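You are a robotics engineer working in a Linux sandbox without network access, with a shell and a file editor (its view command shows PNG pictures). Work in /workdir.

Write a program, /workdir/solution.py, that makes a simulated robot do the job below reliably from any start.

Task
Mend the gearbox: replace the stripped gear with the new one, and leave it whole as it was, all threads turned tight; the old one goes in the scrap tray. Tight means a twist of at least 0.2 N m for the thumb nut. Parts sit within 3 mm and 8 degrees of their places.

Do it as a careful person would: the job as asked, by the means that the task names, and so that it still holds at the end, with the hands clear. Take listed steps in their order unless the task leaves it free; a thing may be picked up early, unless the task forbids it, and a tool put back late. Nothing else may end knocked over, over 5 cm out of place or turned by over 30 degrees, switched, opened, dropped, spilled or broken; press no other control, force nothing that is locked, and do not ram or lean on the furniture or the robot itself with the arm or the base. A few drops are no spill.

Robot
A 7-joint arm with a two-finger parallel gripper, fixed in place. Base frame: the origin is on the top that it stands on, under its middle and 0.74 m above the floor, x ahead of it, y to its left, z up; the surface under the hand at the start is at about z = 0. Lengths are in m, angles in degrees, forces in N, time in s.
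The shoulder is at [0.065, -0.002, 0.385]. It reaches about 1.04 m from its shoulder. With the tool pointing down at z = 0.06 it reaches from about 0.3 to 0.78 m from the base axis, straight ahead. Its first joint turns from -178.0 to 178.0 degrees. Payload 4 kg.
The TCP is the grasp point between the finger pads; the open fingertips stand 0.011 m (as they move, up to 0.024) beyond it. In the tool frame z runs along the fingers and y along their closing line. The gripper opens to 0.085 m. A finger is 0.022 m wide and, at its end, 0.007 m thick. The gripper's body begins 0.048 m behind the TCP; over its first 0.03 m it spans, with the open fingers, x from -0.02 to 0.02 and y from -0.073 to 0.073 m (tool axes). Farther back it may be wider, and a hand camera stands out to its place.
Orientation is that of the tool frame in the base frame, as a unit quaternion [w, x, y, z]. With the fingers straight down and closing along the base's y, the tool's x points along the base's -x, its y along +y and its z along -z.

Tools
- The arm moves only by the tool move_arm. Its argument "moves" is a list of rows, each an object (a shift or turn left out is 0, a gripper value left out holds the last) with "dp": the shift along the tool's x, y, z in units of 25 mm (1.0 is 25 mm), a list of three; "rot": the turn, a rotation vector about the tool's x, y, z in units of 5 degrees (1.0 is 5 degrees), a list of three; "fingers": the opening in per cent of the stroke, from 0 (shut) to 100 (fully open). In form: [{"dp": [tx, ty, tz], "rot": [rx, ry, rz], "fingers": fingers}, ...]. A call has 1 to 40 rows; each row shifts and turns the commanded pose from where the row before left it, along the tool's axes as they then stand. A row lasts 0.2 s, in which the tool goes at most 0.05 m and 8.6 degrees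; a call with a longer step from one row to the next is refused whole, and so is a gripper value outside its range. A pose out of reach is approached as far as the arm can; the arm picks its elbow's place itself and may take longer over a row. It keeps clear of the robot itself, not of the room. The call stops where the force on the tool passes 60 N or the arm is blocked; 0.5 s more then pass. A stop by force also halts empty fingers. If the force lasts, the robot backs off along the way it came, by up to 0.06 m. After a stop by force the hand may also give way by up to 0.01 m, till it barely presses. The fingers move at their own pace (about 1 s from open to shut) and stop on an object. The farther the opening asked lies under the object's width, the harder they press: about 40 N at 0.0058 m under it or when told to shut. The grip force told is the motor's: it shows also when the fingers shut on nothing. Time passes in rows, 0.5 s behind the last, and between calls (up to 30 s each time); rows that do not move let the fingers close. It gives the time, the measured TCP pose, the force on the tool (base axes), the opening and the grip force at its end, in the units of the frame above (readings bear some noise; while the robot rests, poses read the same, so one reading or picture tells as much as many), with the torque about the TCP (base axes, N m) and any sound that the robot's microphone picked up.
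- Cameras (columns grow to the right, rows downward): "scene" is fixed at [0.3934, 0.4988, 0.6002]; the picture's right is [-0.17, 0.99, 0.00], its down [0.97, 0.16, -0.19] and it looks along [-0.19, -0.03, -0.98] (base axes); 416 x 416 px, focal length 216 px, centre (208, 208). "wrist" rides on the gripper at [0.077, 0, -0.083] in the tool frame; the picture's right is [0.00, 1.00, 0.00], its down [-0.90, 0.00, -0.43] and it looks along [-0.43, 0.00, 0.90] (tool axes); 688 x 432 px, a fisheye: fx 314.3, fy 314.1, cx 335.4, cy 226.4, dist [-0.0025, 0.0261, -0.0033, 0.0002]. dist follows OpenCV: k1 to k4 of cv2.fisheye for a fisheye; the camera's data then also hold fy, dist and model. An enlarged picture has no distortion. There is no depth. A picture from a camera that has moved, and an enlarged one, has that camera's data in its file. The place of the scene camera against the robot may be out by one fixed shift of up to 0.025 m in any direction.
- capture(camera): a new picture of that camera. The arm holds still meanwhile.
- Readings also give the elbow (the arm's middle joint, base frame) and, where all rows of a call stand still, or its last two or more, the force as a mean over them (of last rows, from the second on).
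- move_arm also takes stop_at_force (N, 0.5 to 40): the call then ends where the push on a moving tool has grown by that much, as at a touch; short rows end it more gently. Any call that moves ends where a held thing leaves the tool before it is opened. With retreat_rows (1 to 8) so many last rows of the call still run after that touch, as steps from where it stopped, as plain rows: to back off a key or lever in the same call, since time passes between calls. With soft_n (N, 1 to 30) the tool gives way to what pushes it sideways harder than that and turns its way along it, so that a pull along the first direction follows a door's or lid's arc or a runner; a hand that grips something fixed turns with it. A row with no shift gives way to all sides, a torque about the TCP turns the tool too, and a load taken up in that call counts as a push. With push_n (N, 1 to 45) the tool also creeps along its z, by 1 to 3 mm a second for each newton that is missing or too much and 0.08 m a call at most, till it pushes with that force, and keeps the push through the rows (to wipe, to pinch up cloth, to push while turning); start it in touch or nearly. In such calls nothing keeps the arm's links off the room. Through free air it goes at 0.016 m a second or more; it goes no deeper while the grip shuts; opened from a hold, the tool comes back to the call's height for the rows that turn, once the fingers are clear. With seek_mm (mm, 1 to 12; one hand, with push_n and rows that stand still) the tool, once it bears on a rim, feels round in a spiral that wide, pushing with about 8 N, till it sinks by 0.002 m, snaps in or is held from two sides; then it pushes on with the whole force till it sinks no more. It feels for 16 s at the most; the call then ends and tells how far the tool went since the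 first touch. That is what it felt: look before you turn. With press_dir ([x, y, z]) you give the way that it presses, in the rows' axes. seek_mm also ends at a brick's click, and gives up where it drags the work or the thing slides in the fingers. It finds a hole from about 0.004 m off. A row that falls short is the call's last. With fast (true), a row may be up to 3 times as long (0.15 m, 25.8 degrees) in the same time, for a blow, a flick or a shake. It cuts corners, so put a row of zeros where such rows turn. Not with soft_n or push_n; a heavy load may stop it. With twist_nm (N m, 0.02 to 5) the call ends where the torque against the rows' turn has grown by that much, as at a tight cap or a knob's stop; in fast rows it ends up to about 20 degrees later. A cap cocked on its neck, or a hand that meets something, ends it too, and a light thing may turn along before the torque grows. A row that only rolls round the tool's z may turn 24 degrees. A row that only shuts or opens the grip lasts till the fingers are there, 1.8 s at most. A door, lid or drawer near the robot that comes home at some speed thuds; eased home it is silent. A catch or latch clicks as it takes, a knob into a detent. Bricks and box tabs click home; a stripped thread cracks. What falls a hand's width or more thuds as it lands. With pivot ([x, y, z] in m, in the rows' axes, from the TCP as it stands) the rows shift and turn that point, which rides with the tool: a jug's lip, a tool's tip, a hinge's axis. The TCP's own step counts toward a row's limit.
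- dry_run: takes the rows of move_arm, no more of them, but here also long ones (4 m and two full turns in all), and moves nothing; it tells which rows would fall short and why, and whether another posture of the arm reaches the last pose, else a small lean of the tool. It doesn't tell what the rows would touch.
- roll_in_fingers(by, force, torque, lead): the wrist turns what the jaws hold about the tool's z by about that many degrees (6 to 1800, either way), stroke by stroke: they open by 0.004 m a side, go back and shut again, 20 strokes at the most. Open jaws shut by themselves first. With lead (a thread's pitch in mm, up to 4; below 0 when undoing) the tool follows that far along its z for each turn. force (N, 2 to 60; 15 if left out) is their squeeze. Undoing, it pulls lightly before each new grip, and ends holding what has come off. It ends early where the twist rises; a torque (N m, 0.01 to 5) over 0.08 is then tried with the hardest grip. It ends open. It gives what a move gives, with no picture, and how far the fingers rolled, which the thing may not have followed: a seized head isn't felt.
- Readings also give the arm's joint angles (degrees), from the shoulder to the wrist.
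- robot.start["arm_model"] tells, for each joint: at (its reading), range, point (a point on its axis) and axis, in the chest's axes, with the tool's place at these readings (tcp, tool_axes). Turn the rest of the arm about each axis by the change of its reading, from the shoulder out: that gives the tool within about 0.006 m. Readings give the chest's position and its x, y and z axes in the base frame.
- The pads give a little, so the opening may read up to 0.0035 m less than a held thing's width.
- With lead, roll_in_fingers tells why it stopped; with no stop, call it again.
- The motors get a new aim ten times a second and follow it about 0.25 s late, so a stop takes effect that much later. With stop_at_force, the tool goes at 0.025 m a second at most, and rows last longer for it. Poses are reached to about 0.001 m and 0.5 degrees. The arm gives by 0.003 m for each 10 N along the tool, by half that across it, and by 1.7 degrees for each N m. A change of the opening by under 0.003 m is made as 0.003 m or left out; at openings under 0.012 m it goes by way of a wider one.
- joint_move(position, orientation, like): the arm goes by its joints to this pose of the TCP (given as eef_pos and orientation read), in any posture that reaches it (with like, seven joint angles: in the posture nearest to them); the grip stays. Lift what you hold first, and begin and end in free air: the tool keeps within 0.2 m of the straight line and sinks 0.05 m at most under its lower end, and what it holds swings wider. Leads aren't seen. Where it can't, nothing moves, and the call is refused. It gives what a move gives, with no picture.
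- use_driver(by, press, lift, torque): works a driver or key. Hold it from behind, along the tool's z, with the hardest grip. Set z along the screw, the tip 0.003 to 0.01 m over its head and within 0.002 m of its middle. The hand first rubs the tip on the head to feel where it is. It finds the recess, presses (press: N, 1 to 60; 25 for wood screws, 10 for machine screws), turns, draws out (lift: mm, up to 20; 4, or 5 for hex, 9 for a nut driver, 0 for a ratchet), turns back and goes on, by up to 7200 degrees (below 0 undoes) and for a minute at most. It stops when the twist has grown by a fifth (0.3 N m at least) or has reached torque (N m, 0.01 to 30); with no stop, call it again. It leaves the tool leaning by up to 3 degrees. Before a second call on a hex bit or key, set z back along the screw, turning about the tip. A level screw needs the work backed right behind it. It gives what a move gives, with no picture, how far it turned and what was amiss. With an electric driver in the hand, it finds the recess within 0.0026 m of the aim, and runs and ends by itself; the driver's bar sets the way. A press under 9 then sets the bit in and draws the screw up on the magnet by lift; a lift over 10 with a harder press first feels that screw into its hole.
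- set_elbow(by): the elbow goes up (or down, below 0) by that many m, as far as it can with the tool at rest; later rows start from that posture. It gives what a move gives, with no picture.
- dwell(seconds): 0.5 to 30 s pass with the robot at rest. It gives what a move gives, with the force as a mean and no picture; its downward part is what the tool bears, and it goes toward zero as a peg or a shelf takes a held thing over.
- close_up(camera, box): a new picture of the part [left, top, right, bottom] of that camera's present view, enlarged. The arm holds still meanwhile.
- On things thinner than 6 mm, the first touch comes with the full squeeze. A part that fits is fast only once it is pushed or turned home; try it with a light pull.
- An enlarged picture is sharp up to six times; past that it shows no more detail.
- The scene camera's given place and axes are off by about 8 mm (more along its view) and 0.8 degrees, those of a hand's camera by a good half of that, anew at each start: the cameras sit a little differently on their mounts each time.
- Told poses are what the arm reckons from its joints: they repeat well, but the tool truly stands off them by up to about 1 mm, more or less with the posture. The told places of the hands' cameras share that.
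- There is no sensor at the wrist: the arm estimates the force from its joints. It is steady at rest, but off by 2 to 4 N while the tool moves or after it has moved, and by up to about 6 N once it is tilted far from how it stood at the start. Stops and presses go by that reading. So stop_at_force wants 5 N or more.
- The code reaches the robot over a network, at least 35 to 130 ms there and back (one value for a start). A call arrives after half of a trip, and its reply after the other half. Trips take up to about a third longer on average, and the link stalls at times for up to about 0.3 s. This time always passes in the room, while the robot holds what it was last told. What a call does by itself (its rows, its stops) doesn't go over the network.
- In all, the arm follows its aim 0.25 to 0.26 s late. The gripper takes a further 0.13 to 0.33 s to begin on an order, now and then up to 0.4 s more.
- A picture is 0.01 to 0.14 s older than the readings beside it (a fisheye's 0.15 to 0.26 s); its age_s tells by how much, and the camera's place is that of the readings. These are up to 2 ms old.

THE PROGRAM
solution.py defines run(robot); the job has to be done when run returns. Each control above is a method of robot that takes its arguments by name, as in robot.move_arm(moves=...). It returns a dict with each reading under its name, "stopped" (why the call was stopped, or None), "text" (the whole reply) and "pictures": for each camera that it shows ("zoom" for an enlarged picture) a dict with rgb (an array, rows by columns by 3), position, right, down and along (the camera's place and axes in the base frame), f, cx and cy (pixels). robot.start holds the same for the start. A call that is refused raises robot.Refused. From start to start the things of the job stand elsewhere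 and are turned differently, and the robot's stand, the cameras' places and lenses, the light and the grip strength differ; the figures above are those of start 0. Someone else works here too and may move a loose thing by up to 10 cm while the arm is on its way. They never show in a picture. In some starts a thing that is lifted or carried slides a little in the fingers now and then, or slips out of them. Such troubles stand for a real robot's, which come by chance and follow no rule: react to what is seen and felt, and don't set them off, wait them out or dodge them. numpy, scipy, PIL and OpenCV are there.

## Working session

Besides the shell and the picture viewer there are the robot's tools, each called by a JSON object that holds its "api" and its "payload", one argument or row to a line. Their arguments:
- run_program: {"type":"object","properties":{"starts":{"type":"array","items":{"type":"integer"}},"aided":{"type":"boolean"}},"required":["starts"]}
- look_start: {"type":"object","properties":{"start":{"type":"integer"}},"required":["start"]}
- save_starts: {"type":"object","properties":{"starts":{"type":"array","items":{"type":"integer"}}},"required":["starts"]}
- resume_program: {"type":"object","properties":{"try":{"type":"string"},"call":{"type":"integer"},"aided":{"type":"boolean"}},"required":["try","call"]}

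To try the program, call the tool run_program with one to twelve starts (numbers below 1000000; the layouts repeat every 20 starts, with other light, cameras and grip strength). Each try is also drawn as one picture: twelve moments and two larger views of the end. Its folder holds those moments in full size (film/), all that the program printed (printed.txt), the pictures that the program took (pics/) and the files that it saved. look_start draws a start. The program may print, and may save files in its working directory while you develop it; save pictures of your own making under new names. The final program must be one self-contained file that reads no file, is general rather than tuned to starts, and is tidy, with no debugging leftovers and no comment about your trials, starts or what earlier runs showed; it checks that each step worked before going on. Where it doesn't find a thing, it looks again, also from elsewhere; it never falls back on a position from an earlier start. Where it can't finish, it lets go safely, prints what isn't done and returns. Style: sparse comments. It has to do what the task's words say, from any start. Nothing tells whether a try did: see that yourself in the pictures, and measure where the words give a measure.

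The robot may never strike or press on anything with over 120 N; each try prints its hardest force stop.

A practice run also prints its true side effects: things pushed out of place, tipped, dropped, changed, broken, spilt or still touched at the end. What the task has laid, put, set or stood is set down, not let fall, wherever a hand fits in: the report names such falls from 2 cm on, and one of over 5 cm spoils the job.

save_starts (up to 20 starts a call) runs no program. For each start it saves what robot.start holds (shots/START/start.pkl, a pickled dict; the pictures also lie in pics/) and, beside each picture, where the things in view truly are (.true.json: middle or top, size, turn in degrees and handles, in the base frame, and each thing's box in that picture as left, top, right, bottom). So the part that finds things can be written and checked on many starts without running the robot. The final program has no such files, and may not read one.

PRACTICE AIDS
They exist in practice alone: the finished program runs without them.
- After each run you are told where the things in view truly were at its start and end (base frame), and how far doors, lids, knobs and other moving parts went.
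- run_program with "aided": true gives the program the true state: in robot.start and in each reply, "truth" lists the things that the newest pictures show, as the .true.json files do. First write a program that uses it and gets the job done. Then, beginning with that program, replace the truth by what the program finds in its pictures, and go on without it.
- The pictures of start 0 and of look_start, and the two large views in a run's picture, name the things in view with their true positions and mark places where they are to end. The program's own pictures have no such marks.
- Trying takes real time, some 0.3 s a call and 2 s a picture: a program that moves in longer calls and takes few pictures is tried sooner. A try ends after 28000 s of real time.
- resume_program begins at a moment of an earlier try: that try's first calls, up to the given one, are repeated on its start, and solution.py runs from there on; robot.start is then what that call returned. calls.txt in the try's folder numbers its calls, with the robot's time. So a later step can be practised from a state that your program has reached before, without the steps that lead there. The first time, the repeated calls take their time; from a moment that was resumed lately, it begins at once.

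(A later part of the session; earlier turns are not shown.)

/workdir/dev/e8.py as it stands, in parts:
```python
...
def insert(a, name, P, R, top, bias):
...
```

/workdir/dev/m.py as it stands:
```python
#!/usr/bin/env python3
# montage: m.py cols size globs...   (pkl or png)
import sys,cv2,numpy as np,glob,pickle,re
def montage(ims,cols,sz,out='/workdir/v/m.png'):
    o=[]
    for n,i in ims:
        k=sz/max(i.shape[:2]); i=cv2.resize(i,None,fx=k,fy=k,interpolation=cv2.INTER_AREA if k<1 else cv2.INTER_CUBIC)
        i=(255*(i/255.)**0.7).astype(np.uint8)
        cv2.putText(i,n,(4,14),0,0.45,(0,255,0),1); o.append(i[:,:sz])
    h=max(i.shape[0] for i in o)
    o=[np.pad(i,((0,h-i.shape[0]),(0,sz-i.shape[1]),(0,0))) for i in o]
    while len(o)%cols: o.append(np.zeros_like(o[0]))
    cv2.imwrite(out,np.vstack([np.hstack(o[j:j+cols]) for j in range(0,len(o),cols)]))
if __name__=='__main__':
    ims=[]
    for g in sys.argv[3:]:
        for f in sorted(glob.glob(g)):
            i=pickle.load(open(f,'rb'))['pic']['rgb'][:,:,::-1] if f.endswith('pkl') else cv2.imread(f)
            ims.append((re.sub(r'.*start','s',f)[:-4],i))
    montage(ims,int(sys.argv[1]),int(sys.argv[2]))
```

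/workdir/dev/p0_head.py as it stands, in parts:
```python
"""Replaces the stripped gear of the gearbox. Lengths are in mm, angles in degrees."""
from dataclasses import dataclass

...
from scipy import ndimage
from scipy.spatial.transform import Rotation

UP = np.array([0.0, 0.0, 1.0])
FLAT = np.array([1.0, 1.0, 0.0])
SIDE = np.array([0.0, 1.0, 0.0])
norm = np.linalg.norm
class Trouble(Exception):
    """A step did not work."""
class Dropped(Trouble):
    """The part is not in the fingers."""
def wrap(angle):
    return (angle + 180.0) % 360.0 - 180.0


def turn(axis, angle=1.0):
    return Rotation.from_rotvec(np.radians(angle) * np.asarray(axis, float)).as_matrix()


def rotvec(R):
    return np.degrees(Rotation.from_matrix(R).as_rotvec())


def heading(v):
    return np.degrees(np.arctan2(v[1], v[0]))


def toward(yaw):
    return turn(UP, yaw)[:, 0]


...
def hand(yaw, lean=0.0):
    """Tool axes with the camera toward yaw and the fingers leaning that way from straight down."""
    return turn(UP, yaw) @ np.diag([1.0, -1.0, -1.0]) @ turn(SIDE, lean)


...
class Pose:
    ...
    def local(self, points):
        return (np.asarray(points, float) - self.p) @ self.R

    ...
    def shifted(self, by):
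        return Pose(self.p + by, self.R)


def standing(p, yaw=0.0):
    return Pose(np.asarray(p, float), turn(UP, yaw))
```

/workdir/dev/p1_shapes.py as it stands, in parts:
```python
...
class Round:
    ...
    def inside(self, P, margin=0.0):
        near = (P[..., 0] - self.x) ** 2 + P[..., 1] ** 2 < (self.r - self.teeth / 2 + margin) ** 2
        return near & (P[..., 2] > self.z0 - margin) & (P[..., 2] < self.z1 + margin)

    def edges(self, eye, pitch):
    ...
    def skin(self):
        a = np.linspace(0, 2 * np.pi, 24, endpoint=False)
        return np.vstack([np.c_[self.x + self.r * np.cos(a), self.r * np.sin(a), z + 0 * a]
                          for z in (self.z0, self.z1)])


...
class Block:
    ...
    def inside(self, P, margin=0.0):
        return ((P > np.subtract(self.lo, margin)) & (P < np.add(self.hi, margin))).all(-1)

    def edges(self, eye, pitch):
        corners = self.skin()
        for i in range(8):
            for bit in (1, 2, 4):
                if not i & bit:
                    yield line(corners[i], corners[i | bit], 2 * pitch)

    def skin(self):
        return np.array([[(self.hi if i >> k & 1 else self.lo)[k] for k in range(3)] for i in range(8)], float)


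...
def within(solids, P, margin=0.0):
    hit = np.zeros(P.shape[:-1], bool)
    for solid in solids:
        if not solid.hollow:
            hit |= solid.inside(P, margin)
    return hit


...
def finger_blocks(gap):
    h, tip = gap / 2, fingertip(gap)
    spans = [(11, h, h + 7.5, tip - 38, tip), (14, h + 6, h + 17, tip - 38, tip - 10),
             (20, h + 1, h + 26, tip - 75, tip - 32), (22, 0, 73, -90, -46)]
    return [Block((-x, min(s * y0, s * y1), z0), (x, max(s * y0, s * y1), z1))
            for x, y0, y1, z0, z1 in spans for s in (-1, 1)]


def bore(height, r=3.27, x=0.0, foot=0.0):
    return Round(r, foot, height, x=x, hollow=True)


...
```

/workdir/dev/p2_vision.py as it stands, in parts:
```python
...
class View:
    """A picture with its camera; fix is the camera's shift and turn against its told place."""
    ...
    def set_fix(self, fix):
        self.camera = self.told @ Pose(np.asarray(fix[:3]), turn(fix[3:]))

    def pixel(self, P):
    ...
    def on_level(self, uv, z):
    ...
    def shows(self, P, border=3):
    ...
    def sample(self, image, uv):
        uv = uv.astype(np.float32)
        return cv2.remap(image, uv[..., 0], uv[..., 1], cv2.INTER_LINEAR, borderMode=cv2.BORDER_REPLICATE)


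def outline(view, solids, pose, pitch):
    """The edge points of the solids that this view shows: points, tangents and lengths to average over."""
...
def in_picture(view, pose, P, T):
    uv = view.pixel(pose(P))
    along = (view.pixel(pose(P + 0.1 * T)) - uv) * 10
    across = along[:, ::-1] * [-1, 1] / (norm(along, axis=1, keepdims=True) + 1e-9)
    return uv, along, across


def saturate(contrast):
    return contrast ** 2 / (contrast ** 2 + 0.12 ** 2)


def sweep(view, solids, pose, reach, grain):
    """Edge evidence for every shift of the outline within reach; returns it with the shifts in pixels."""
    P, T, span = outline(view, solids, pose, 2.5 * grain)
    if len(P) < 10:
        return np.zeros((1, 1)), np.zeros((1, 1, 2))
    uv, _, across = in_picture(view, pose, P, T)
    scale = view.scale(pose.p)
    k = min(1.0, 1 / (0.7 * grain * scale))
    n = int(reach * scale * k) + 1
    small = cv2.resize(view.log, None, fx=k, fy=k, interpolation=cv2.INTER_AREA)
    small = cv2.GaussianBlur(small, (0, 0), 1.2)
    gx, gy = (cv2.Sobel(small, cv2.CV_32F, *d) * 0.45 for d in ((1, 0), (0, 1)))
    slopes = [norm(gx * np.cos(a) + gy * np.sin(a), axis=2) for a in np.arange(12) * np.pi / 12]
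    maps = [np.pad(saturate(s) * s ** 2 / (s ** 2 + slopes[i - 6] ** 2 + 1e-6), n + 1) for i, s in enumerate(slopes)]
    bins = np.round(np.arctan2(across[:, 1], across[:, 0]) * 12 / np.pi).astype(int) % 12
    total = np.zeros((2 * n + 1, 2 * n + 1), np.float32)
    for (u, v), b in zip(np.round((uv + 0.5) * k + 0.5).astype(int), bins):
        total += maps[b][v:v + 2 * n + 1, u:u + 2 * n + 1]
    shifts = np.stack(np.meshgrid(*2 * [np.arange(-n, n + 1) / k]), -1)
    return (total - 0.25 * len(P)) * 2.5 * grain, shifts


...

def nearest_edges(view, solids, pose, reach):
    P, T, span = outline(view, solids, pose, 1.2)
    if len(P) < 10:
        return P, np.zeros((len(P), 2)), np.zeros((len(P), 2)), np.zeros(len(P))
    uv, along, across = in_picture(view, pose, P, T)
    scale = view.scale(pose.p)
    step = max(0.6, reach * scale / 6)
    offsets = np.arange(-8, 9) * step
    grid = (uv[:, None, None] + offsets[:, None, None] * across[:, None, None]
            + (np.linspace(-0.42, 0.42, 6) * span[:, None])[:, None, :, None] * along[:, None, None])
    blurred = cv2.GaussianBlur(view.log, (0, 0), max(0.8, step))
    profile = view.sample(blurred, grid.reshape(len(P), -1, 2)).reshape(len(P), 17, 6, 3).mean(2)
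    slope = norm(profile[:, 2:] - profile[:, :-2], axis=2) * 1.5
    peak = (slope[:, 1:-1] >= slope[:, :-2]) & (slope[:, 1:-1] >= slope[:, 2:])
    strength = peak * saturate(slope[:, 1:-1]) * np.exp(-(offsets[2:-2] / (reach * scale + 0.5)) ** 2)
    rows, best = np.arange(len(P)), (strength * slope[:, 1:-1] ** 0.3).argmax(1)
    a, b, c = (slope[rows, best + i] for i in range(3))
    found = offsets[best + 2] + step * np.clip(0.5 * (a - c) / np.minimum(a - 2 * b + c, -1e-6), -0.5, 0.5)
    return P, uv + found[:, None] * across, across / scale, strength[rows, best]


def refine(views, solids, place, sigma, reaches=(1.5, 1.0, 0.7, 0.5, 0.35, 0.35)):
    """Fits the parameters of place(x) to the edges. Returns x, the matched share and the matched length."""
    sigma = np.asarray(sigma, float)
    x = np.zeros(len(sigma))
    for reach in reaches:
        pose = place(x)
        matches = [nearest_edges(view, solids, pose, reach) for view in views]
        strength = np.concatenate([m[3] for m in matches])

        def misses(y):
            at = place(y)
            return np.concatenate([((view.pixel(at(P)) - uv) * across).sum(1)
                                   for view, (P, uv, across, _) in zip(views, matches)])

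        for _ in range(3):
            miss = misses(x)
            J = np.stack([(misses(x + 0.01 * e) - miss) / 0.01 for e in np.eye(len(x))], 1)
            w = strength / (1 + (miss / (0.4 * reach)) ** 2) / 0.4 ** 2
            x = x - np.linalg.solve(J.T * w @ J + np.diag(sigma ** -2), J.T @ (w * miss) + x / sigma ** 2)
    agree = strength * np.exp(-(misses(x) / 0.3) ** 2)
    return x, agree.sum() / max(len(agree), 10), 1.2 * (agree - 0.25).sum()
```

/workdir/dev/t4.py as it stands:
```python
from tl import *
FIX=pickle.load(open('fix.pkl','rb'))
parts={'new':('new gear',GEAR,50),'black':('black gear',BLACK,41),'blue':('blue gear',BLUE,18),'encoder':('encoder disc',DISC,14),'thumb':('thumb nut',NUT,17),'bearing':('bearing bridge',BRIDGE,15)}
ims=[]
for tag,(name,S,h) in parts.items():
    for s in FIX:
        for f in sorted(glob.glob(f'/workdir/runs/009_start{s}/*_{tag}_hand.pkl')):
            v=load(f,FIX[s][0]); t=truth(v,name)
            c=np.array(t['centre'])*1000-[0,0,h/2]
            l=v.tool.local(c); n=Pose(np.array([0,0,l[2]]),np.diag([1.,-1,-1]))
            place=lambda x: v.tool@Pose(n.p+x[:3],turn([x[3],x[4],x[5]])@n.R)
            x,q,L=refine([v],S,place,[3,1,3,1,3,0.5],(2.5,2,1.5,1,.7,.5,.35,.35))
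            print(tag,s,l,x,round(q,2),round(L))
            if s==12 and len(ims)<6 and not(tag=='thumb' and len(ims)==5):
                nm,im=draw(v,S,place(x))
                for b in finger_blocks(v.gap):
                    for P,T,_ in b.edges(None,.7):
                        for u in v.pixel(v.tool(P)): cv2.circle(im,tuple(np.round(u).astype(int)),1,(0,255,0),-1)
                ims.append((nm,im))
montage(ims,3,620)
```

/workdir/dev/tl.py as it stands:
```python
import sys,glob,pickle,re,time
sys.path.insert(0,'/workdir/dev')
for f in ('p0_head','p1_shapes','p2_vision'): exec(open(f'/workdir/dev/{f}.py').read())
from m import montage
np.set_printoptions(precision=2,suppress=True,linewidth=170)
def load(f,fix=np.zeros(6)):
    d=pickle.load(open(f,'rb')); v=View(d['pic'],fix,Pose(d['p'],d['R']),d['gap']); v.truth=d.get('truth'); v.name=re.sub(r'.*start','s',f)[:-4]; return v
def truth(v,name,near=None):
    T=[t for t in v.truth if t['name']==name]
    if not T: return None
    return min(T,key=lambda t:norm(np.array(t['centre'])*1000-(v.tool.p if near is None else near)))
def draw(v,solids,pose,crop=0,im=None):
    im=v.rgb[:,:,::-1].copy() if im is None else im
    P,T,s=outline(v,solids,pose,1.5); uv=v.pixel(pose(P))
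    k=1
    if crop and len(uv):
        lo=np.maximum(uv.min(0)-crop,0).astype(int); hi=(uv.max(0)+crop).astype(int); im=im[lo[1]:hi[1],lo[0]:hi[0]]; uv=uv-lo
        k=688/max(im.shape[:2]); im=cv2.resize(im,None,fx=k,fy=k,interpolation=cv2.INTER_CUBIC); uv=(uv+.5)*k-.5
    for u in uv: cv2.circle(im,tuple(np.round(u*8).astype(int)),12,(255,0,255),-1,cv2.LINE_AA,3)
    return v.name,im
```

```bash
cd /workdir/dev; python3 - <<'EOF'
s=open('p1_shapes.py').read()
a=s.index('def bore(')
s=s[:a]+'''def hand_points(gap):
    """Points on the outside of the fingers, the gripper's body, its camera and the wrist."""
    blocks = finger_blocks(gap) + [Block((-38, -42, -145), (38, 42, -80)), Block((38, -25, -115), (98, 25, -68)),
                                   Block((-44, -44, -350), (44, 44, -145))]
    points = []
    for block in blocks:
        spans = [np.linspace(a, b, int((b - a) / 6) + 2) for a, b in zip(block.lo, block.hi)]
        grid = np.stack(np.meshgrid(*spans), -1).reshape(-1, 3)
        points.append(grid[~block.inside(grid, -0.1)])
    return np.vstack(points)


def bore(height, r=3.27, x=0.0):
    return Round(r, 0, height, x=x, hollow=True)


def lifted(solids, x, z):
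    return [replace(s, x=s.x + x, z0=s.z0 + z, z1=s.z1 + z) if isinstance(s, Round)
            else Block(tuple(np.add(s.lo, (x, 0, z))), tuple(np.add(s.hi, (x, 0, z)))) for s in solids]


@dataclass(eq=False)
class Thing:
    name: str
    solids: list
    colour: str
    blot: tuple  # seen from above: half length, half width, radius
    seat: tuple = (0, 0)  # x and z of its foot in the gearbox
    grip: float = 0.0  # height of the TCP over its foot
    width: float = 0.0
    rests: tuple = (0,)  # tilts at which it can lie
    pose: Pose = None

    def __post_init__(self):
        self.skin = np.vstack([s.skin() for s in self.solids])
        self.middle = (self.skin.min(0) + self.skin.max(0)) / 2
        self.radius = norm(self.skin - self.middle, axis=1).max()
        self.round = not self.blot[0]

    def depth(self, R):
        """How far its lowest point lies under its origin when turned by R."""
        return -(self.skin @ R[2]).min()

    def resting(self, at, R):
        """The pose with its middle over the point, and its lowest point at that height."""
        return Pose(at - (R @ self.middle) * FLAT + UP * self.depth(R), R)


PITCH, STUD_X, STUD_TOP, SHAFT_TOP, THREAD_TOP = 1.0, 86.0, 101.0, 90.0, 95.0
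GEAR = [Round(26, 0, 7, 2), Round(13.5, 7, 23, 2), Round(8, 23, 50), bore(50)]
BLACK = [Round(28.5, 0, 7, 2), Round(13.5, 7, 23, 2), Round(8, 23, 41), bore(41)]
BLUE = [Round(28.5, 0, 7, 2), Round(11, 7, 18), bore(18)]
DISC = [Round(26, 0, 2), Round(9, 2, 14), bore(14), Round(20.2, 2, 2, hollow=True)]
NUT = [Round(8, 0, 8), Round(13.15, 8, 17), bore(17)]
BRIDGE = [Block((-100, -14, 0), (100, 14, 4)), Block((-50, -14, 4), (50, -11.8, 15)),
          Block((-50, 11.8, 4), (50, 14, 15))] + [bore(4, 3.4, x) for x in (-STUD_X, -40, 0, 40, STUD_X)]
TRAY = [Block((-65, -55, 0), (65, -52, 28)), Block((-65, 52, 0), (65, 55, 28)),
        Block((-65, -52, 0), (-62, 52, 28)), Block((62, -52, 0), (65, 52, 28))]
PLATE = Block((-104, -48, 30), (104, 48, 33))
FRAME = [Block((-104, -48, 0), (104, 48, 33)), Block((-125, -12, 0), (125, 12, 6))] + [
    Round(r, 33, top, x=x) for x, r, top in ((-STUD_X, 6, STUD_TOP), (-40, 3, SHAFT_TOP), (0, 3, SHAFT_TOP),
                                             (40, 3, SHAFT_TOP), (STUD_X, 6, STUD_TOP))]
CLOSED = lifted(BRIDGE, 0, 85) + lifted(NUT, STUD_X, 89) + lifted(NUT, -STUD_X, 89) + [PLATE]


'''
open('p1_shapes.py','w').write(s)
s=open('p0_head.py').read().replace('import dataclass','import dataclass, replace')
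open('p0_head.py','w').write(s)
s=open('p2_vision.py').read()
a=s.index('def sweep('); b=s.index('def nearest_edges')
s=s[:a]+'''class Sweep:
    """Slides outlines over a picture, by up to reach, to where they meet the most edges."""

    def __init__(self, view, point, reach, grain):
        self.view, self.pitch = view, 2.5 * grain
        scale = view.scale(point)
        self.k = min(1.0, 1 / (0.7 * grain * scale))
        self.n = int(reach * scale * self.k) + 1
        small = cv2.resize(view.log, None, fx=self.k, fy=self.k, interpolation=cv2.INTER_AREA)
        small = cv2.GaussianBlur(small, (0, 0), 1.2)
        gx, gy = (cv2.Sobel(small, cv2.CV_32F, *d) * 0.45 for d in ((1, 0), (0, 1)))
        slopes = [norm(gx * np.cos(a) + gy * np.sin(a), axis=2) for a in np.arange(12) * np.pi / 12]
        self.maps = [np.pad(saturate(s) * s ** 2 / (s ** 2 + slopes[i - 6] ** 2 + 1e-6), self.n + 1)
                     for i, s in enumerate(slopes)]

    def __call__(self, thing, pose):
        view, size = self.view, 2 * self.n + 1
        P, T, _ = outline(view, thing.solids, pose, self.pitch)
        if len(P) < 10:
            return -1e9, pose
        uv, _, across = in_picture(view, pose, P, T)
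        bins = np.round(np.arctan2(across[:, 1], across[:, 0]) * 12 / np.pi).astype(int) % 12
        total = np.zeros((size, size), np.float32)
        for (u, v), b in zip(np.round((uv + 0.5) * self.k + 0.5).astype(int), bins):
            total += self.maps[b][v:v + size, u:u + size]
        shift = (np.array(np.unravel_index(total.argmax(), total.shape))[::-1] - self.n) / self.k
        middle = pose(thing.middle)
        moved = view.on_level(view.pixel(middle) + shift, middle[2]) - middle
        return (total.max() - 0.3 * len(P)) / np.sqrt(len(P)), pose.shifted(moved)


'''+s[b:]
s+='''

def recognise(view, thing, guesses, reach, grain, sigma):
    """The best pose of the thing near one of the guesses, and the share of its edges that match."""
    sweep = Sweep(view, guesses[0](thing.middle), reach, grain)
    ranked = sorted((sweep(thing, guess) for guess in guesses), key=lambda found: -found[0])
    best = (-np.inf, 0.0, guesses[0])
    for _, pose in ranked[:4]:
        def place(x, pose=pose):
            R = pose.R @ turn(x[3:])
            return Pose(pose(thing.middle) + x[:3] - R @ thing.middle, R)

        reaches = grain * np.array([2.2, 1.6, 1.2, 0.9, 0.7, 0.5, 0.4, 0.4])
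        x, share, score = refine([view], thing.solids, place, sigma, np.maximum(reaches, 0.35))
        best = max(best, (score, share, place(x)), key=lambda found: found[0])
    return best[2], best[1]


CELL = 2.5


def floor_grid(centre, half=550):
    steps = np.arange(-half, half, CELL)
    x, y = np.meshgrid(steps, steps)
    return centre + np.stack([x, y, 0 * x], -1)


def tint(log, colour):
    r, g, b = np.moveaxis(log, -1, 0)
    chroma = log.max(-1) - log.min(-1)
    shade = {"red": r - 2 * g + b, "yellow": g - b - np.abs(r - g) / 2, "blue": b - r,
             "light": g - np.maximum(chroma - 0.25, 0), "dark": -g - chroma}[colour]
    return np.clip(2 * shade, 0 if colour in ("red", "yellow", "blue") else -0.6, 1)


def blots(view, thing, z):
    """Places at this height where the picture has a patch of the thing's colour and size, with score and yaw."""
    grid = floor_grid(view.camera.p * FLAT + UP * z)
    seen = view.shows(grid)
    log = view.sample(view.log, view.pixel(grid))
    shade = tint(log - np.median(log[seen], 0), thing.colour) * seen
    half_length, half_width, radius = thing.blot
    patch = floor_grid(np.zeros(3), CELL * (int((half_length + half_width + radius + 16) / CELL) + 1))
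    yaws = [0] if thing.round else range(0, 180, 5)
    scores = []
    for yaw in yaws:
        out = norm(np.maximum(np.abs(patch @ turn(UP, yaw)) - [half_length, half_width, 0], 0), axis=-1) - radius
        core, rim = out <= 0, (out > 5) & (out < 16)
        scores.append(cv2.filter2D(shade, -1, core / core.sum() - rim / rim.sum()))
    score = np.max(scores, 0)
    peaks = (score == ndimage.maximum_filter(score, 15)) & (score > 0.17) & seen
    return [(score[i, j], grid[i, j], yaws[np.argmax([s[i, j] for s in scores])]) for i, j in np.argwhere(peaks)]


def plain_top(views, centre):
    """For a grid round the centre, how far each point lies from anything that isn't bare bench."""
    grid = floor_grid(centre * FLAT)
    plain = np.zeros(grid.shape[:2], bool)
    for view in views:
        soft = cv2.GaussianBlur(view.log, (0, 0), 0.9)
        slope = np.sqrt(sum(cv2.Sobel(soft, cv2.CV_32F, *d) ** 2 for d in ((1, 0), (0, 1))).mean(2)) / 4
        smooth = view.shows(grid) & (view.sample(slope, view.pixel(grid)) < 0.09)
        areas, _ = ndimage.label(ndimage.binary_erosion(smooth, iterations=4))
        near = areas[(norm(grid - centre * FLAT, axis=-1) < 170) & (areas > 0)]
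        if len(near):
            plain |= ndimage.binary_dilation(areas == np.bincount(near).argmax(), iterations=4)
    room = ndimage.distance_transform_edt(plain) * CELL

    def room_at(P):
        cells = np.moveaxis((P - grid[0, 0])[..., 1::-1] / CELL, -1, 0)
        return ndimage.map_coordinates(room, cells, order=1)

    return room_at


'''
s=s.replace("return x, agree.sum() / max(len(agree), 10), 1.2 * (agree - 0.25).sum()","return x, agree.sum() / max(len(agree), 30), (agree - 0.15).sum() / np.sqrt(max(len(agree), 30))")
open('p2_vision.py','w').write(s)
EOF
cat > p3_arm.py <<'EOF'
# ---------------------------------------------------------------- arm

def yaw_of(tool):
    return heading(tool.R[:, 1]) + 90


def fingers(gap):
    return {"fingers": min(100.0, gap / 0.85)}


def roll_rows(angle):
    """Rows that roll a downward tool counter-clockwise, seen from above."""
    n = int(abs(angle) / 23.5) + 1
    return [{"rot": [0, 0, -angle / n / 5]}] * n


class Arm:
    def __init__(self, robot):
        self.robot = robot
        self.fix = np.zeros(6)
        self.holding = 0.0
        self.read(robot.start)
        model = robot.start["arm_model"]
        joints = 1000 * (np.array(model["point"] + [model["tcp"]]) + robot.start["chest position"])
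        self.shoulder = joints[0] * FLAT + joints[1] * UP
        self.upper, self.fore, self.last = norm(np.diff(joints[1::2], axis=0), axis=1)
        self.lens = View(robot.start["pictures"]["wrist"], self.fix, self.pose)

    def read(self, reply):
        w, x, y, z = reply["orientation"]
        self.pose = self.aim = Pose(1000 * np.array(reply["eef_pos"]), Rotation.from_quat([x, y, z, w]).as_matrix())
        self.gap = 1000 * reply["opening"]
        self.joints = reply["joint angles"]
        self.force = np.array(reply["ft_force"])
        self.stopped = reply["stopped"] or ""
        if self.holding and ("left the tool" in self.stopped or self.gap < self.holding - 4):
            self.holding = 0.0
            raise Dropped("it slipped out of the fingers")

    def azimuth(self, p):
        return heading(p - self.shoulder)

    def distance(self, p):
        return norm((p - self.shoulder) * FLAT)

    def roll(self):
        return self.joints[6] + wrap(yaw_of(self.pose) - self.azimuth(self.pose.p) - self.joints[6])

    def at_ease(self, tool):
        """Whether the arm, elbow up, takes this pose well away from its limits and from a straight wrist."""
        wrist = tool([0, 0, -self.last]) - self.shoulder
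        d = norm(wrist)
        if not 290 < d < self.upper + self.fore - 20:
            return False
        slope = np.arcsin(wrist[2] / d) - np.arccos((d * d + self.fore ** 2 - self.upper ** 2) / (2 * d * self.fore))
        forearm = (toward(heading(wrist)) * np.cos(slope) + UP * np.sin(slope)) @ tool.R
        return 25 < np.degrees(np.arccos(forearm[2])) < 105 and abs(heading(forearm)) < 150

    def send(self, rows, **options):
        for i in range(0, len(rows), 40):
            self.read(self.robot.move_arm(moves=rows[i:i + 40], **options))
            if self.stopped:
                break

    def rows(self, goal, step):
        start = self.aim
        swing = wrap(self.azimuth(goal.p) - self.azimuth(start.p))
        spin = wrap(yaw_of(goal) - self.azimuth(goal.p)) - self.roll() + swing
        rest = rotvec((turn(UP, spin) @ start.R).T @ goal.R)
        n = int(max(norm(goal.p - start.p) / step, (abs(spin) + norm(rest)) / 8)) + 1
        poses = [Pose(start.p + s * (goal.p - start.p), turn(UP, s * spin) @ start.R @ turn(rest, s))
                 for s in np.linspace(0, 1, n + 1)]
        return [{"dp": (a.local(b.p) / 25).tolist(), "rot": (rotvec(a.R.T @ b.R) / 5).tolist()}
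                for a, b in zip(poses, poses[1:])]

    def go(self, goal, step=40, gap=None, rest=0, touch=None):
        """Goes straight to the goal. With touch, ends at that force and tells whether it did."""
        rows = self.rows(goal, step) + [{}] * rest
        if gap is not None:
            rows[0].update(fingers(gap))
        self.send(rows, **({"stop_at_force": touch} if touch else {}))
        if self.stopped and touch:
            return True
        if self.stopped or norm(self.pose.p - goal.p) > 8:
            raise Trouble(f"the arm didn't get there: {self.stopped or 'out of reach'}")
        if norm(self.pose.p - goal.p) < 2:
            self.aim = Pose(goal.p + 0.4 * (self.pose.p - goal.p), goal.R @ turn(rotvec(goal.R.T @ self.pose.R), 0.4))
        return False

    def rise(self, z, **options):
        return z > self.pose.p[2] + 2 and self.go(self.aim.shifted(UP * (z - self.aim.p[2])), **options)

    def travel(self, goal, height, step=40, gap=None):
        """Goes to the goal by way of this height of the TCP."""
        if norm((goal.p - self.pose.p) * FLAT) > 10 or norm(rotvec(goal.R.T @ self.pose.R)) > 10:
            self.rise(height, step=step)
            if goal.p[2] < height - 2:
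                self.go(goal.shifted(UP * (height - goal.p[2])), step, gap)
        self.go(goal, step, gap, rest=2)

    def grip(self, gap):
        aim, self.holding = self.aim, 0.0
        self.send([fingers(gap)])
        if not self.stopped:
            self.aim = aim

    def raise_elbow(self):
        if abs(self.joints[2]) > 15:
            self.read(self.robot.set_elbow(by=0.3))

    def picture(self):
        return View(self.robot.capture(camera="wrist")["pictures"]["wrist"], self.fix, self.pose, self.gap)

    def zoom(self, point, radius):
        self.lens.set_fix(self.fix)
        point = self.lens.tool(self.pose.local(point))
        size = np.array(self.lens.rgb.shape[1::-1])
        half = int(np.clip(self.lens.scale(point) * radius, 45, size.min() // 2))
        u, v = np.clip(self.lens.pixel(point), half, size - half).astype(int).tolist()
        reply = self.robot.close_up(camera="wrist", box=[u - half, v - half, u + half, v + half])
        return View(reply["pictures"]["zoom"], self.fix, self.pose, self.gap)


EOF
cat > p4_bench.py <<'EOF'
# ---------------------------------------------------------------- bench

MATCH = 0.27
SURVEY_HEIGHT = 370.0


class Bench:
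    """What is known of the things on the bench, and the looking that keeps it so."""

    def __init__(self, arm):
        self.arm = arm
        self.gearbox = Thing("gearbox", CLOSED, "red", (70, 13, 0))
        self.tray = Thing("scrap tray", TRAY, "red", (62, 52, 0))
        self.old = Thing("stripped gear", GEAR, "yellow", (0, 0, 23), (-40, 34), 59, 16, (0, 113, 180))
        self.new = Thing("new gear", GEAR, "light", (0, 0, 23), (-40, 34), 59, 16, (0, 113, 180))
        self.black = Thing("black gear", BLACK, "dark", (0, 0, 25), (0, 43), 52, 16, (0, 121, 180))
        self.blue = Thing("blue gear", BLUE, "blue", (0, 0, 25), (40, 52), 33.5, 22, (0, 90, 180))
        self.disc = Thing("encoder disc", DISC, "light", (0, 0, 24), (40, 70), 29, 18, (0, 180))
        self.bridge = Thing("bridge", BRIDGE, "red", (98, 13, 0), (0, 85), 27, 28)
        self.nuts = [Thing("thumb nut", NUT, "yellow", (0, 0, 11), (x, 89), 27.5, 26.8, (0, 57, 90, 180))
                     for x in (-STUD_X, STUD_X)]
        self.fitted = self.nuts + [self.bridge, self.disc, self.blue, self.black, self.old]
        self.things = self.fitted + [self.new, self.tray]
        self.box = self.room = self.yaw = None
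        self.taken = []

    def seat(self, part):
        return self.box @ standing([part.seat[0], 0, part.seat[1]])

    def others(self, thing):
        return [t for t in self.things if t is not thing and t.pose is not None]

    def first_views(self):
        arm = self.arm
        arm.rise(SURVEY_HEIGHT)
        azimuth = arm.azimuth(arm.pose.p)
        for r, yaw, lean in ((340, 0, 10), (340, 50, 15), (340, -50, 15), (420, 0, 28), (340, 90, 20), (340, -90, 20)):
            yield Pose(arm.shoulder * FLAT + toward(azimuth) * r + UP * SURVEY_HEIGHT, hand(azimuth + yaw, lean))

    def views(self, centre, near=None):
        """Tool poses that overlook the bench round the centre; the first suits the point near best."""
        azimuth, r = self.arm.azimuth(centre), max(self.arm.distance(centre), 420)
        over = standing(self.arm.shoulder * FLAT + toward(azimuth) * r + UP * SURVEY_HEIGHT, azimuth)
        leans = (22, 0) if near is not None and over.local(near)[0] > 60 else (0, 22)
        return [Pose(over([0, y, 0]), hand(azimuth + yaw, lean)) for y, yaw, lean in
                ((0, 0, leans[0]), (0, 0, leans[1]), (120, -40, 15), (-120, 40, 15), (120, 60, 0), (-120, -60, 0))]

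    def overlook(self, pose):
        self.arm.travel(pose, 200, gap=85)
        self.arm.raise_elbow()
        return self.arm.picture()

    def guesses(self, thing, view, point, yaw):
        """The poses that the thing may have if it shows at this point of the view."""
        if thing is self.gearbox:
            return [standing(point * FLAT, yaw + turned) for turned in (0, -2.5, 2.5, -5, 5)]
        levels = [0]
        if thing is not self.tray and PLATE.inside(self.box.local(view.on_level(view.pixel(point), 45)), 25):
            levels += [33, 60, 88]
        if thing.round:
            turns = [turn(UP, a) @ turn(SIDE, tilt) for tilt in thing.rests
                     for a in (range(0, 360, 15) if tilt % 180 else [0])]
        else:
            turns = [turn(UP, yaw + turned) for turned in (0, -2.5, 2.5, -5, 5)]
        poses = []
        for z in levels:
            for R in turns:
                seen = view.on_level(view.pixel(point), z + min(thing.middle[2], 12))
                poses.append(thing.resting(seen * FLAT + UP * z, R))
        return poses

    def spot(self, thing, view, near):
        """Looks for the thing in this view, enlarging the likely places one by one."""
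        found = blots(view, thing, 92 if thing is self.gearbox else 10)
        found.sort(key=lambda blot: norm((blot[1] - near) * FLAT) / 500 - blot[0])
        for _, point, yaw in found[:6]:
            if any(t.round and norm(t.pose.p - point) < 18 for t in self.others(thing)):
                continue
            close = self.arm.zoom(point, thing.radius + 25)
            tilt = 6 if thing.round else 1
            pose, share = recognise(close, thing, self.guesses(thing, view, point, yaw), 20, 1.0,
                                    [8, 8, 8, tilt, tilt, 3])
            if share > MATCH and not any(t.solids is thing.solids and norm(t.pose.p - pose.p) < 15
                                         for t in self.others(thing)):
                thing.pose = pose
                return True
        return False

    def search(self, thing, near, views=None):
        thing.pose = None
        for pose in views or self.views(self.box.p, near):
            if self.spot(thing, self.overlook(pose), near):
                return
        raise Trouble(f"the {thing.name} is not to be seen")

    def confirm(self, thing, reach=12):
        """Looks closely where the thing should be, from where the hand is, and mends its pose."""
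        pose = thing.pose
        close = self.arm.zoom(pose(thing.middle), thing.radius + reach + 3)
        guesses = [pose] if thing.round else [Pose(pose.p, turn(UP, a) @ pose.R) for a in (0, -2, 2, -4, 4)]
        pose, share = recognise(close, thing, guesses, reach, 0.8, [5, 5, 3, 5, 5, 3])
        thing.pose = pose if share > MATCH else None
        return share > MATCH

    def find_gearbox(self):
        arm, gearbox = self.arm, self.gearbox
        self.search(gearbox, arm.pose.p, self.first_views())
        self.search(gearbox, gearbox.pose.p, self.views(gearbox.pose.p))
        centre, azimuth = gearbox.pose.p * FLAT, arm.azimuth(gearbox.pose.p)
        self.yaw = azimuth + wrap(2 * (heading(gearbox.pose.R[:, 0]) - azimuth)) / 2
        views = []
        for yaw, z in ((0, 200), (-100, 190), (100, 190), (0, 170)):
            arm.go(Pose(centre + UP * z, hand(self.yaw + yaw)), rest=2)
            views.insert(0, arm.zoom(centre + UP * 95, 130))
        arm.fix, box = calibrate(views, standing(centre, self.yaw), self.nuts[0])
        wheel = np.array([[-40 + 21 * np.cos(a), 21 * np.sin(a) * side, 41] for a in np.linspace(1, 2.1, 8)
                          for side in (-1, 1)])
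        ends = [box, box @ standing(np.zeros(3), 180)]
        self.box = max(ends, key=lambda end: sum(
            (view.sample(view.log, view.pixel(end(wheel))[None]) @ [1, 0, -1]).sum() for view in views))
        for part in self.fitted:
            part.pose = self.seat(part)

    def survey(self):
        views = []
        for pose in self.views(self.box.p):
            views.append(self.overlook(pose))
            missing = [t for t in (self.new, self.tray) if t.pose is None and not self.spot(t, views[-1], self.box.p)]
            if len(views) > 1 and not missing:
                self.room = plain_top(views, self.box.p)
                return
        raise Trouble(f"the {missing[0].name} is not to be seen")

    def clear(self, tool, gap, part, margin):
        """Whether the hand comes straight down to this pose without meeting anything but the part."""
        P = tool(hand_points(gap))
        P = P[P[:, 2] < 115]
        if len(P) and P[:, 2].min() < 0.5:
            return False
        P = np.vstack([P + UP * z for z in (0, 15, 35)])
        bodies = [(FRAME, self.box)] + [(t.solids, t.pose) for t in self.others(part)]
        return not any(within(solids, pose.local(P), margin).any() for solids, pose in bodies)

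    def places(self, part, near):
        """Free places for the part on the bench, the handiest first."""
        spots = self.box(floor_grid(np.zeros(3), 300)[::4, ::4].reshape(-1, 3))
        row = [0] if part.round else np.linspace(-85, 85, 7)
        P = spots[:, None] + np.outer(row, self.box.R[:, 0])
        need = part.blot[1] + part.blot[2] + 24
        free = (self.room(P) > need).all(1) & ~FRAME[0].inside(self.box.local(P), need + 8).any(1)
        for thing in self.others(part):
            half_length, half_width, radius = thing.blot
            frame = standing(thing.pose(thing.middle) * FLAT, heading(thing.pose.R[:, 0]))
            out = norm(np.maximum(np.abs(frame.local(P)) - [half_length, half_width, 0], 0), axis=-1)
            free &= (out > radius + max(need, 40)).all(1)
        for place in self.taken:
            free &= (norm(P - place, axis=-1) > need + 30).all(1)
        r = norm((spots - self.arm.shoulder) * FLAT, axis=1)
        cost = norm((spots - near) * FLAT, axis=1) + 250 * (self.box.local(spots)[:, 1] > 0) + np.maximum(380 - r, 0)
        free &= (r > 310) & (r < 680)
        return spots[free][np.argsort(cost[free])]


def calibrate(views, box, nut):
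    """The camera's true place on the hand and the gearbox's pose, from views all round it."""
    marks = []
    for view in views:
        for x in (-STUD_X, STUD_X):
            guess = box @ standing([x, 0, nut.seat[1]])
            if view.shows(guess(nut.middle)[None], 25)[0]:
                pose, share = recognise(view, nut, [guess], 18, 0.6, [5, 5, 8, 1, 1, 1])
                if share > MATCH:
                    marks.append((view, [x, 0, nut.seat[1] + 17], view.pixel(pose([0, 0, 17]))))
    if len(marks) < len(views) + 1:
        raise Trouble("the gearbox's nuts are not clear to see")

    def place(x):
        slips = np.r_[0, 0, 0, x[9:]].reshape(-1, 3)
        for view, slip in zip(views, slips):
            view.set_fix(x[:6] + np.r_[slip, 0, 0, 0])
        return box @ standing([x[6], x[7], 0], x[8])

    def misses(x):
        pose = place(x)
        miss = [(view.pixel(pose(P)) - uv) / view.scale(pose(P)) for view, P, uv in marks]
        return np.r_[np.ravel(miss) / 0.3, x / sigma]

    sigma = np.r_[5, 5, 6, 0.5, 0.5, 0.5, 20, 20, 10, [0.4] * 3 * (len(views) - 1)]
    rough = least_squares(misses, np.zeros(len(sigma)), loss="soft_l1").x
    x, share, _ = refine(views, CLOSED, place, sigma, start=rough)
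    if share < MATCH:
        raise Trouble("the gearbox doesn't look as it should")
    return x[:6], place(x)


EOF
python3 - <<'EOF'
s=open('/workdir/dev/p2_vision.py').read()
s=s.replace("def refine(views, solids, place, sigma, reaches=(1.5, 1.0, 0.7, 0.5, 0.35, 0.35)):","def refine(views, solids, place, sigma, reaches=(1.5, 1.0, 0.7, 0.5, 0.35, 0.35), start=0.0):")
s=s.replace("Returns x, the matched share and the matched length.","Returns x, the share of the edges that match, and a score.")
s=s.replace("    x = np.zeros(len(sigma))\n","    x = np.zeros(len(sigma)) + start\n")
open('/workdir/dev/p2_vision.py','w').write(s)
s=open('/workdir/dev/p0_head.py').read()
s=s.replace("from scipy.spatial","from scipy.optimize import least_squares\nfrom scipy.spatial")
open('/workdir/dev/p0_head.py','w').write(s)
s=open('/workdir/dev/tl.py').read()
s=s.replace("'p2_vision')","'p2_vision','p3_arm','p4_bench')")
open('/workdir/dev/tl.py','w').write(s)
EOF
cat > t1.py <<'EOF'
from tl import *
FIX={};b=Bench(None)
for s in (0,4,6,7,9,10,12,13,15,16):
    V=[load(f) for f in sorted(glob.glob(f'/workdir/runs/009_start{s}/*_cal[0124].pkl'))]
    t=truth(V[0],'bearing bridge'); B=standing(np.array(t['centre'])*[1000,1000,0],t['yaw'])
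    t0=time.time()
    _r=refine
    def refine(*a,**k):
        o=_r(*a,**k); print(round(o[1],2),end=' '); return o
    fix,box=calibrate(V,B@standing([3,-4,0],1),b.nuts[0]); refine=_r
    print('|',s,fix,B.local(box.p),round(heading((B.R.T@box.R)[:,0]),2),round(time.time()-t0,1)); FIX[s]=(fix,box.p,box.R)
pickle.dump(FIX,open('/workdir/dev/fix.pkl','wb'))
EOF
python3 t1.py; python3 t4.py | cut -c1-100 | grep -E 'blue|bearing'
```

```text
| 0 [-0.98 -0.56 -7.44  0.18  0.27  0.47] [0.26 0.95 0.  ] -0.11 6.1
| 4 [ 3.13 -0.17 -6.04 -0.01 -0.    0.21] [-0.45 -0.68  0.  ] 0.26 5.5
| 6 [ 0.33  3.94  0.72 -0.26 -0.07  0.15] [0.73 0.02 0.  ] -0.22 5.6
| 7 [ 2.01  4.33 -0.84  0.48  0.2  -0.21] [-0.21  0.08  0.  ] 0.22 5.7
| 9 [-1.83  5.21 -7.3  -0.16  0.17 -0.14] [0.27 0.3  0.  ] 0.15 5.7
| 10 [-0.99  4.86  4.83  0.38 -0.24 -0.28] [-0.14  0.46  0.  ] 0.01 5.7
| 12 [-1.72  2.93  0.37  0.09  0.26  0.3 ] [0.63 0.14 0.  ] 0.52 5.7
| 13 [ 0.25 -1.31 -8.62  0.56 -0.21  0.39] [ 0.22 -0.16  0.  ] -0.4 5.8
| 15 [-5.91 -3.32  3.1   0.23 -0.11  0.28] [0.64 0.36 0.  ] 0.16 5.6
| 16 [-3.87  5.58 -9.27 -0.16  0.38  0.23] [-0.13  0.58  0.  ] -0.22 5.8
blue 0 [-0.11 -0.47 33.5 ] [-1.3   0.69 -0.11  0.18 -0.62  0.  ] 0.55 7
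blue 6 [-0.16 -0.   33.8 ] [-1.45 -0.32 -0.21 -0.18 -0.35 -0.  ] 0.58 8
blue 7 [-35.8   98.42 133.78] [ 0.34 -0.61 -0.04  0.01  1.15 -0.  ] 0.05 -2
blue 9 [-0.34 -0.55 33.2 ] [-0.14 -0.5  -0.01 -0.06 -0.09  0.  ] 0.53 7
blue 10 [-1.04  0.27 34.  ] [-1.21  0.54  0.1  -0.19 -0.51 -0.  ] 0.53 7
blue 12 [-0.1  0.5 33.5] [-0.21 -0.07  0.3   0.12 -0.37  0.  ] 0.54 7
blue 13 [-0.36 -0.4  33.4 ] [-1.47 -0.18  0.3  -0.2  -0.33 -0.  ] 0.59 8
bearing 0 [ 0.94 -0.16 27.2 ] [-0.04  0.82  0.31 -0.31  0.82  0.03] 0.57 7
bearing 9 [-0.12 -0.1  26.9 ] [ 0.59 -0.39 -0.11  0.19  0.45 -0.56] 0.63 8
bearing 10 [-1.   0.1 27.4] [-0.25  0.5   1.57 -0.54  1.53  0.07] 0.59 7
bearing 12 [ 0.17  0.4  26.2 ] [ 1.21 -0.17  1.26  0.19  1.24 -0.47] 0.63 8
bearing 13 [ 0.71 -0.   26.8 ] [ 0.08 -0.35  1.11 -0.44  1.59  0.41] 0.61 8
```

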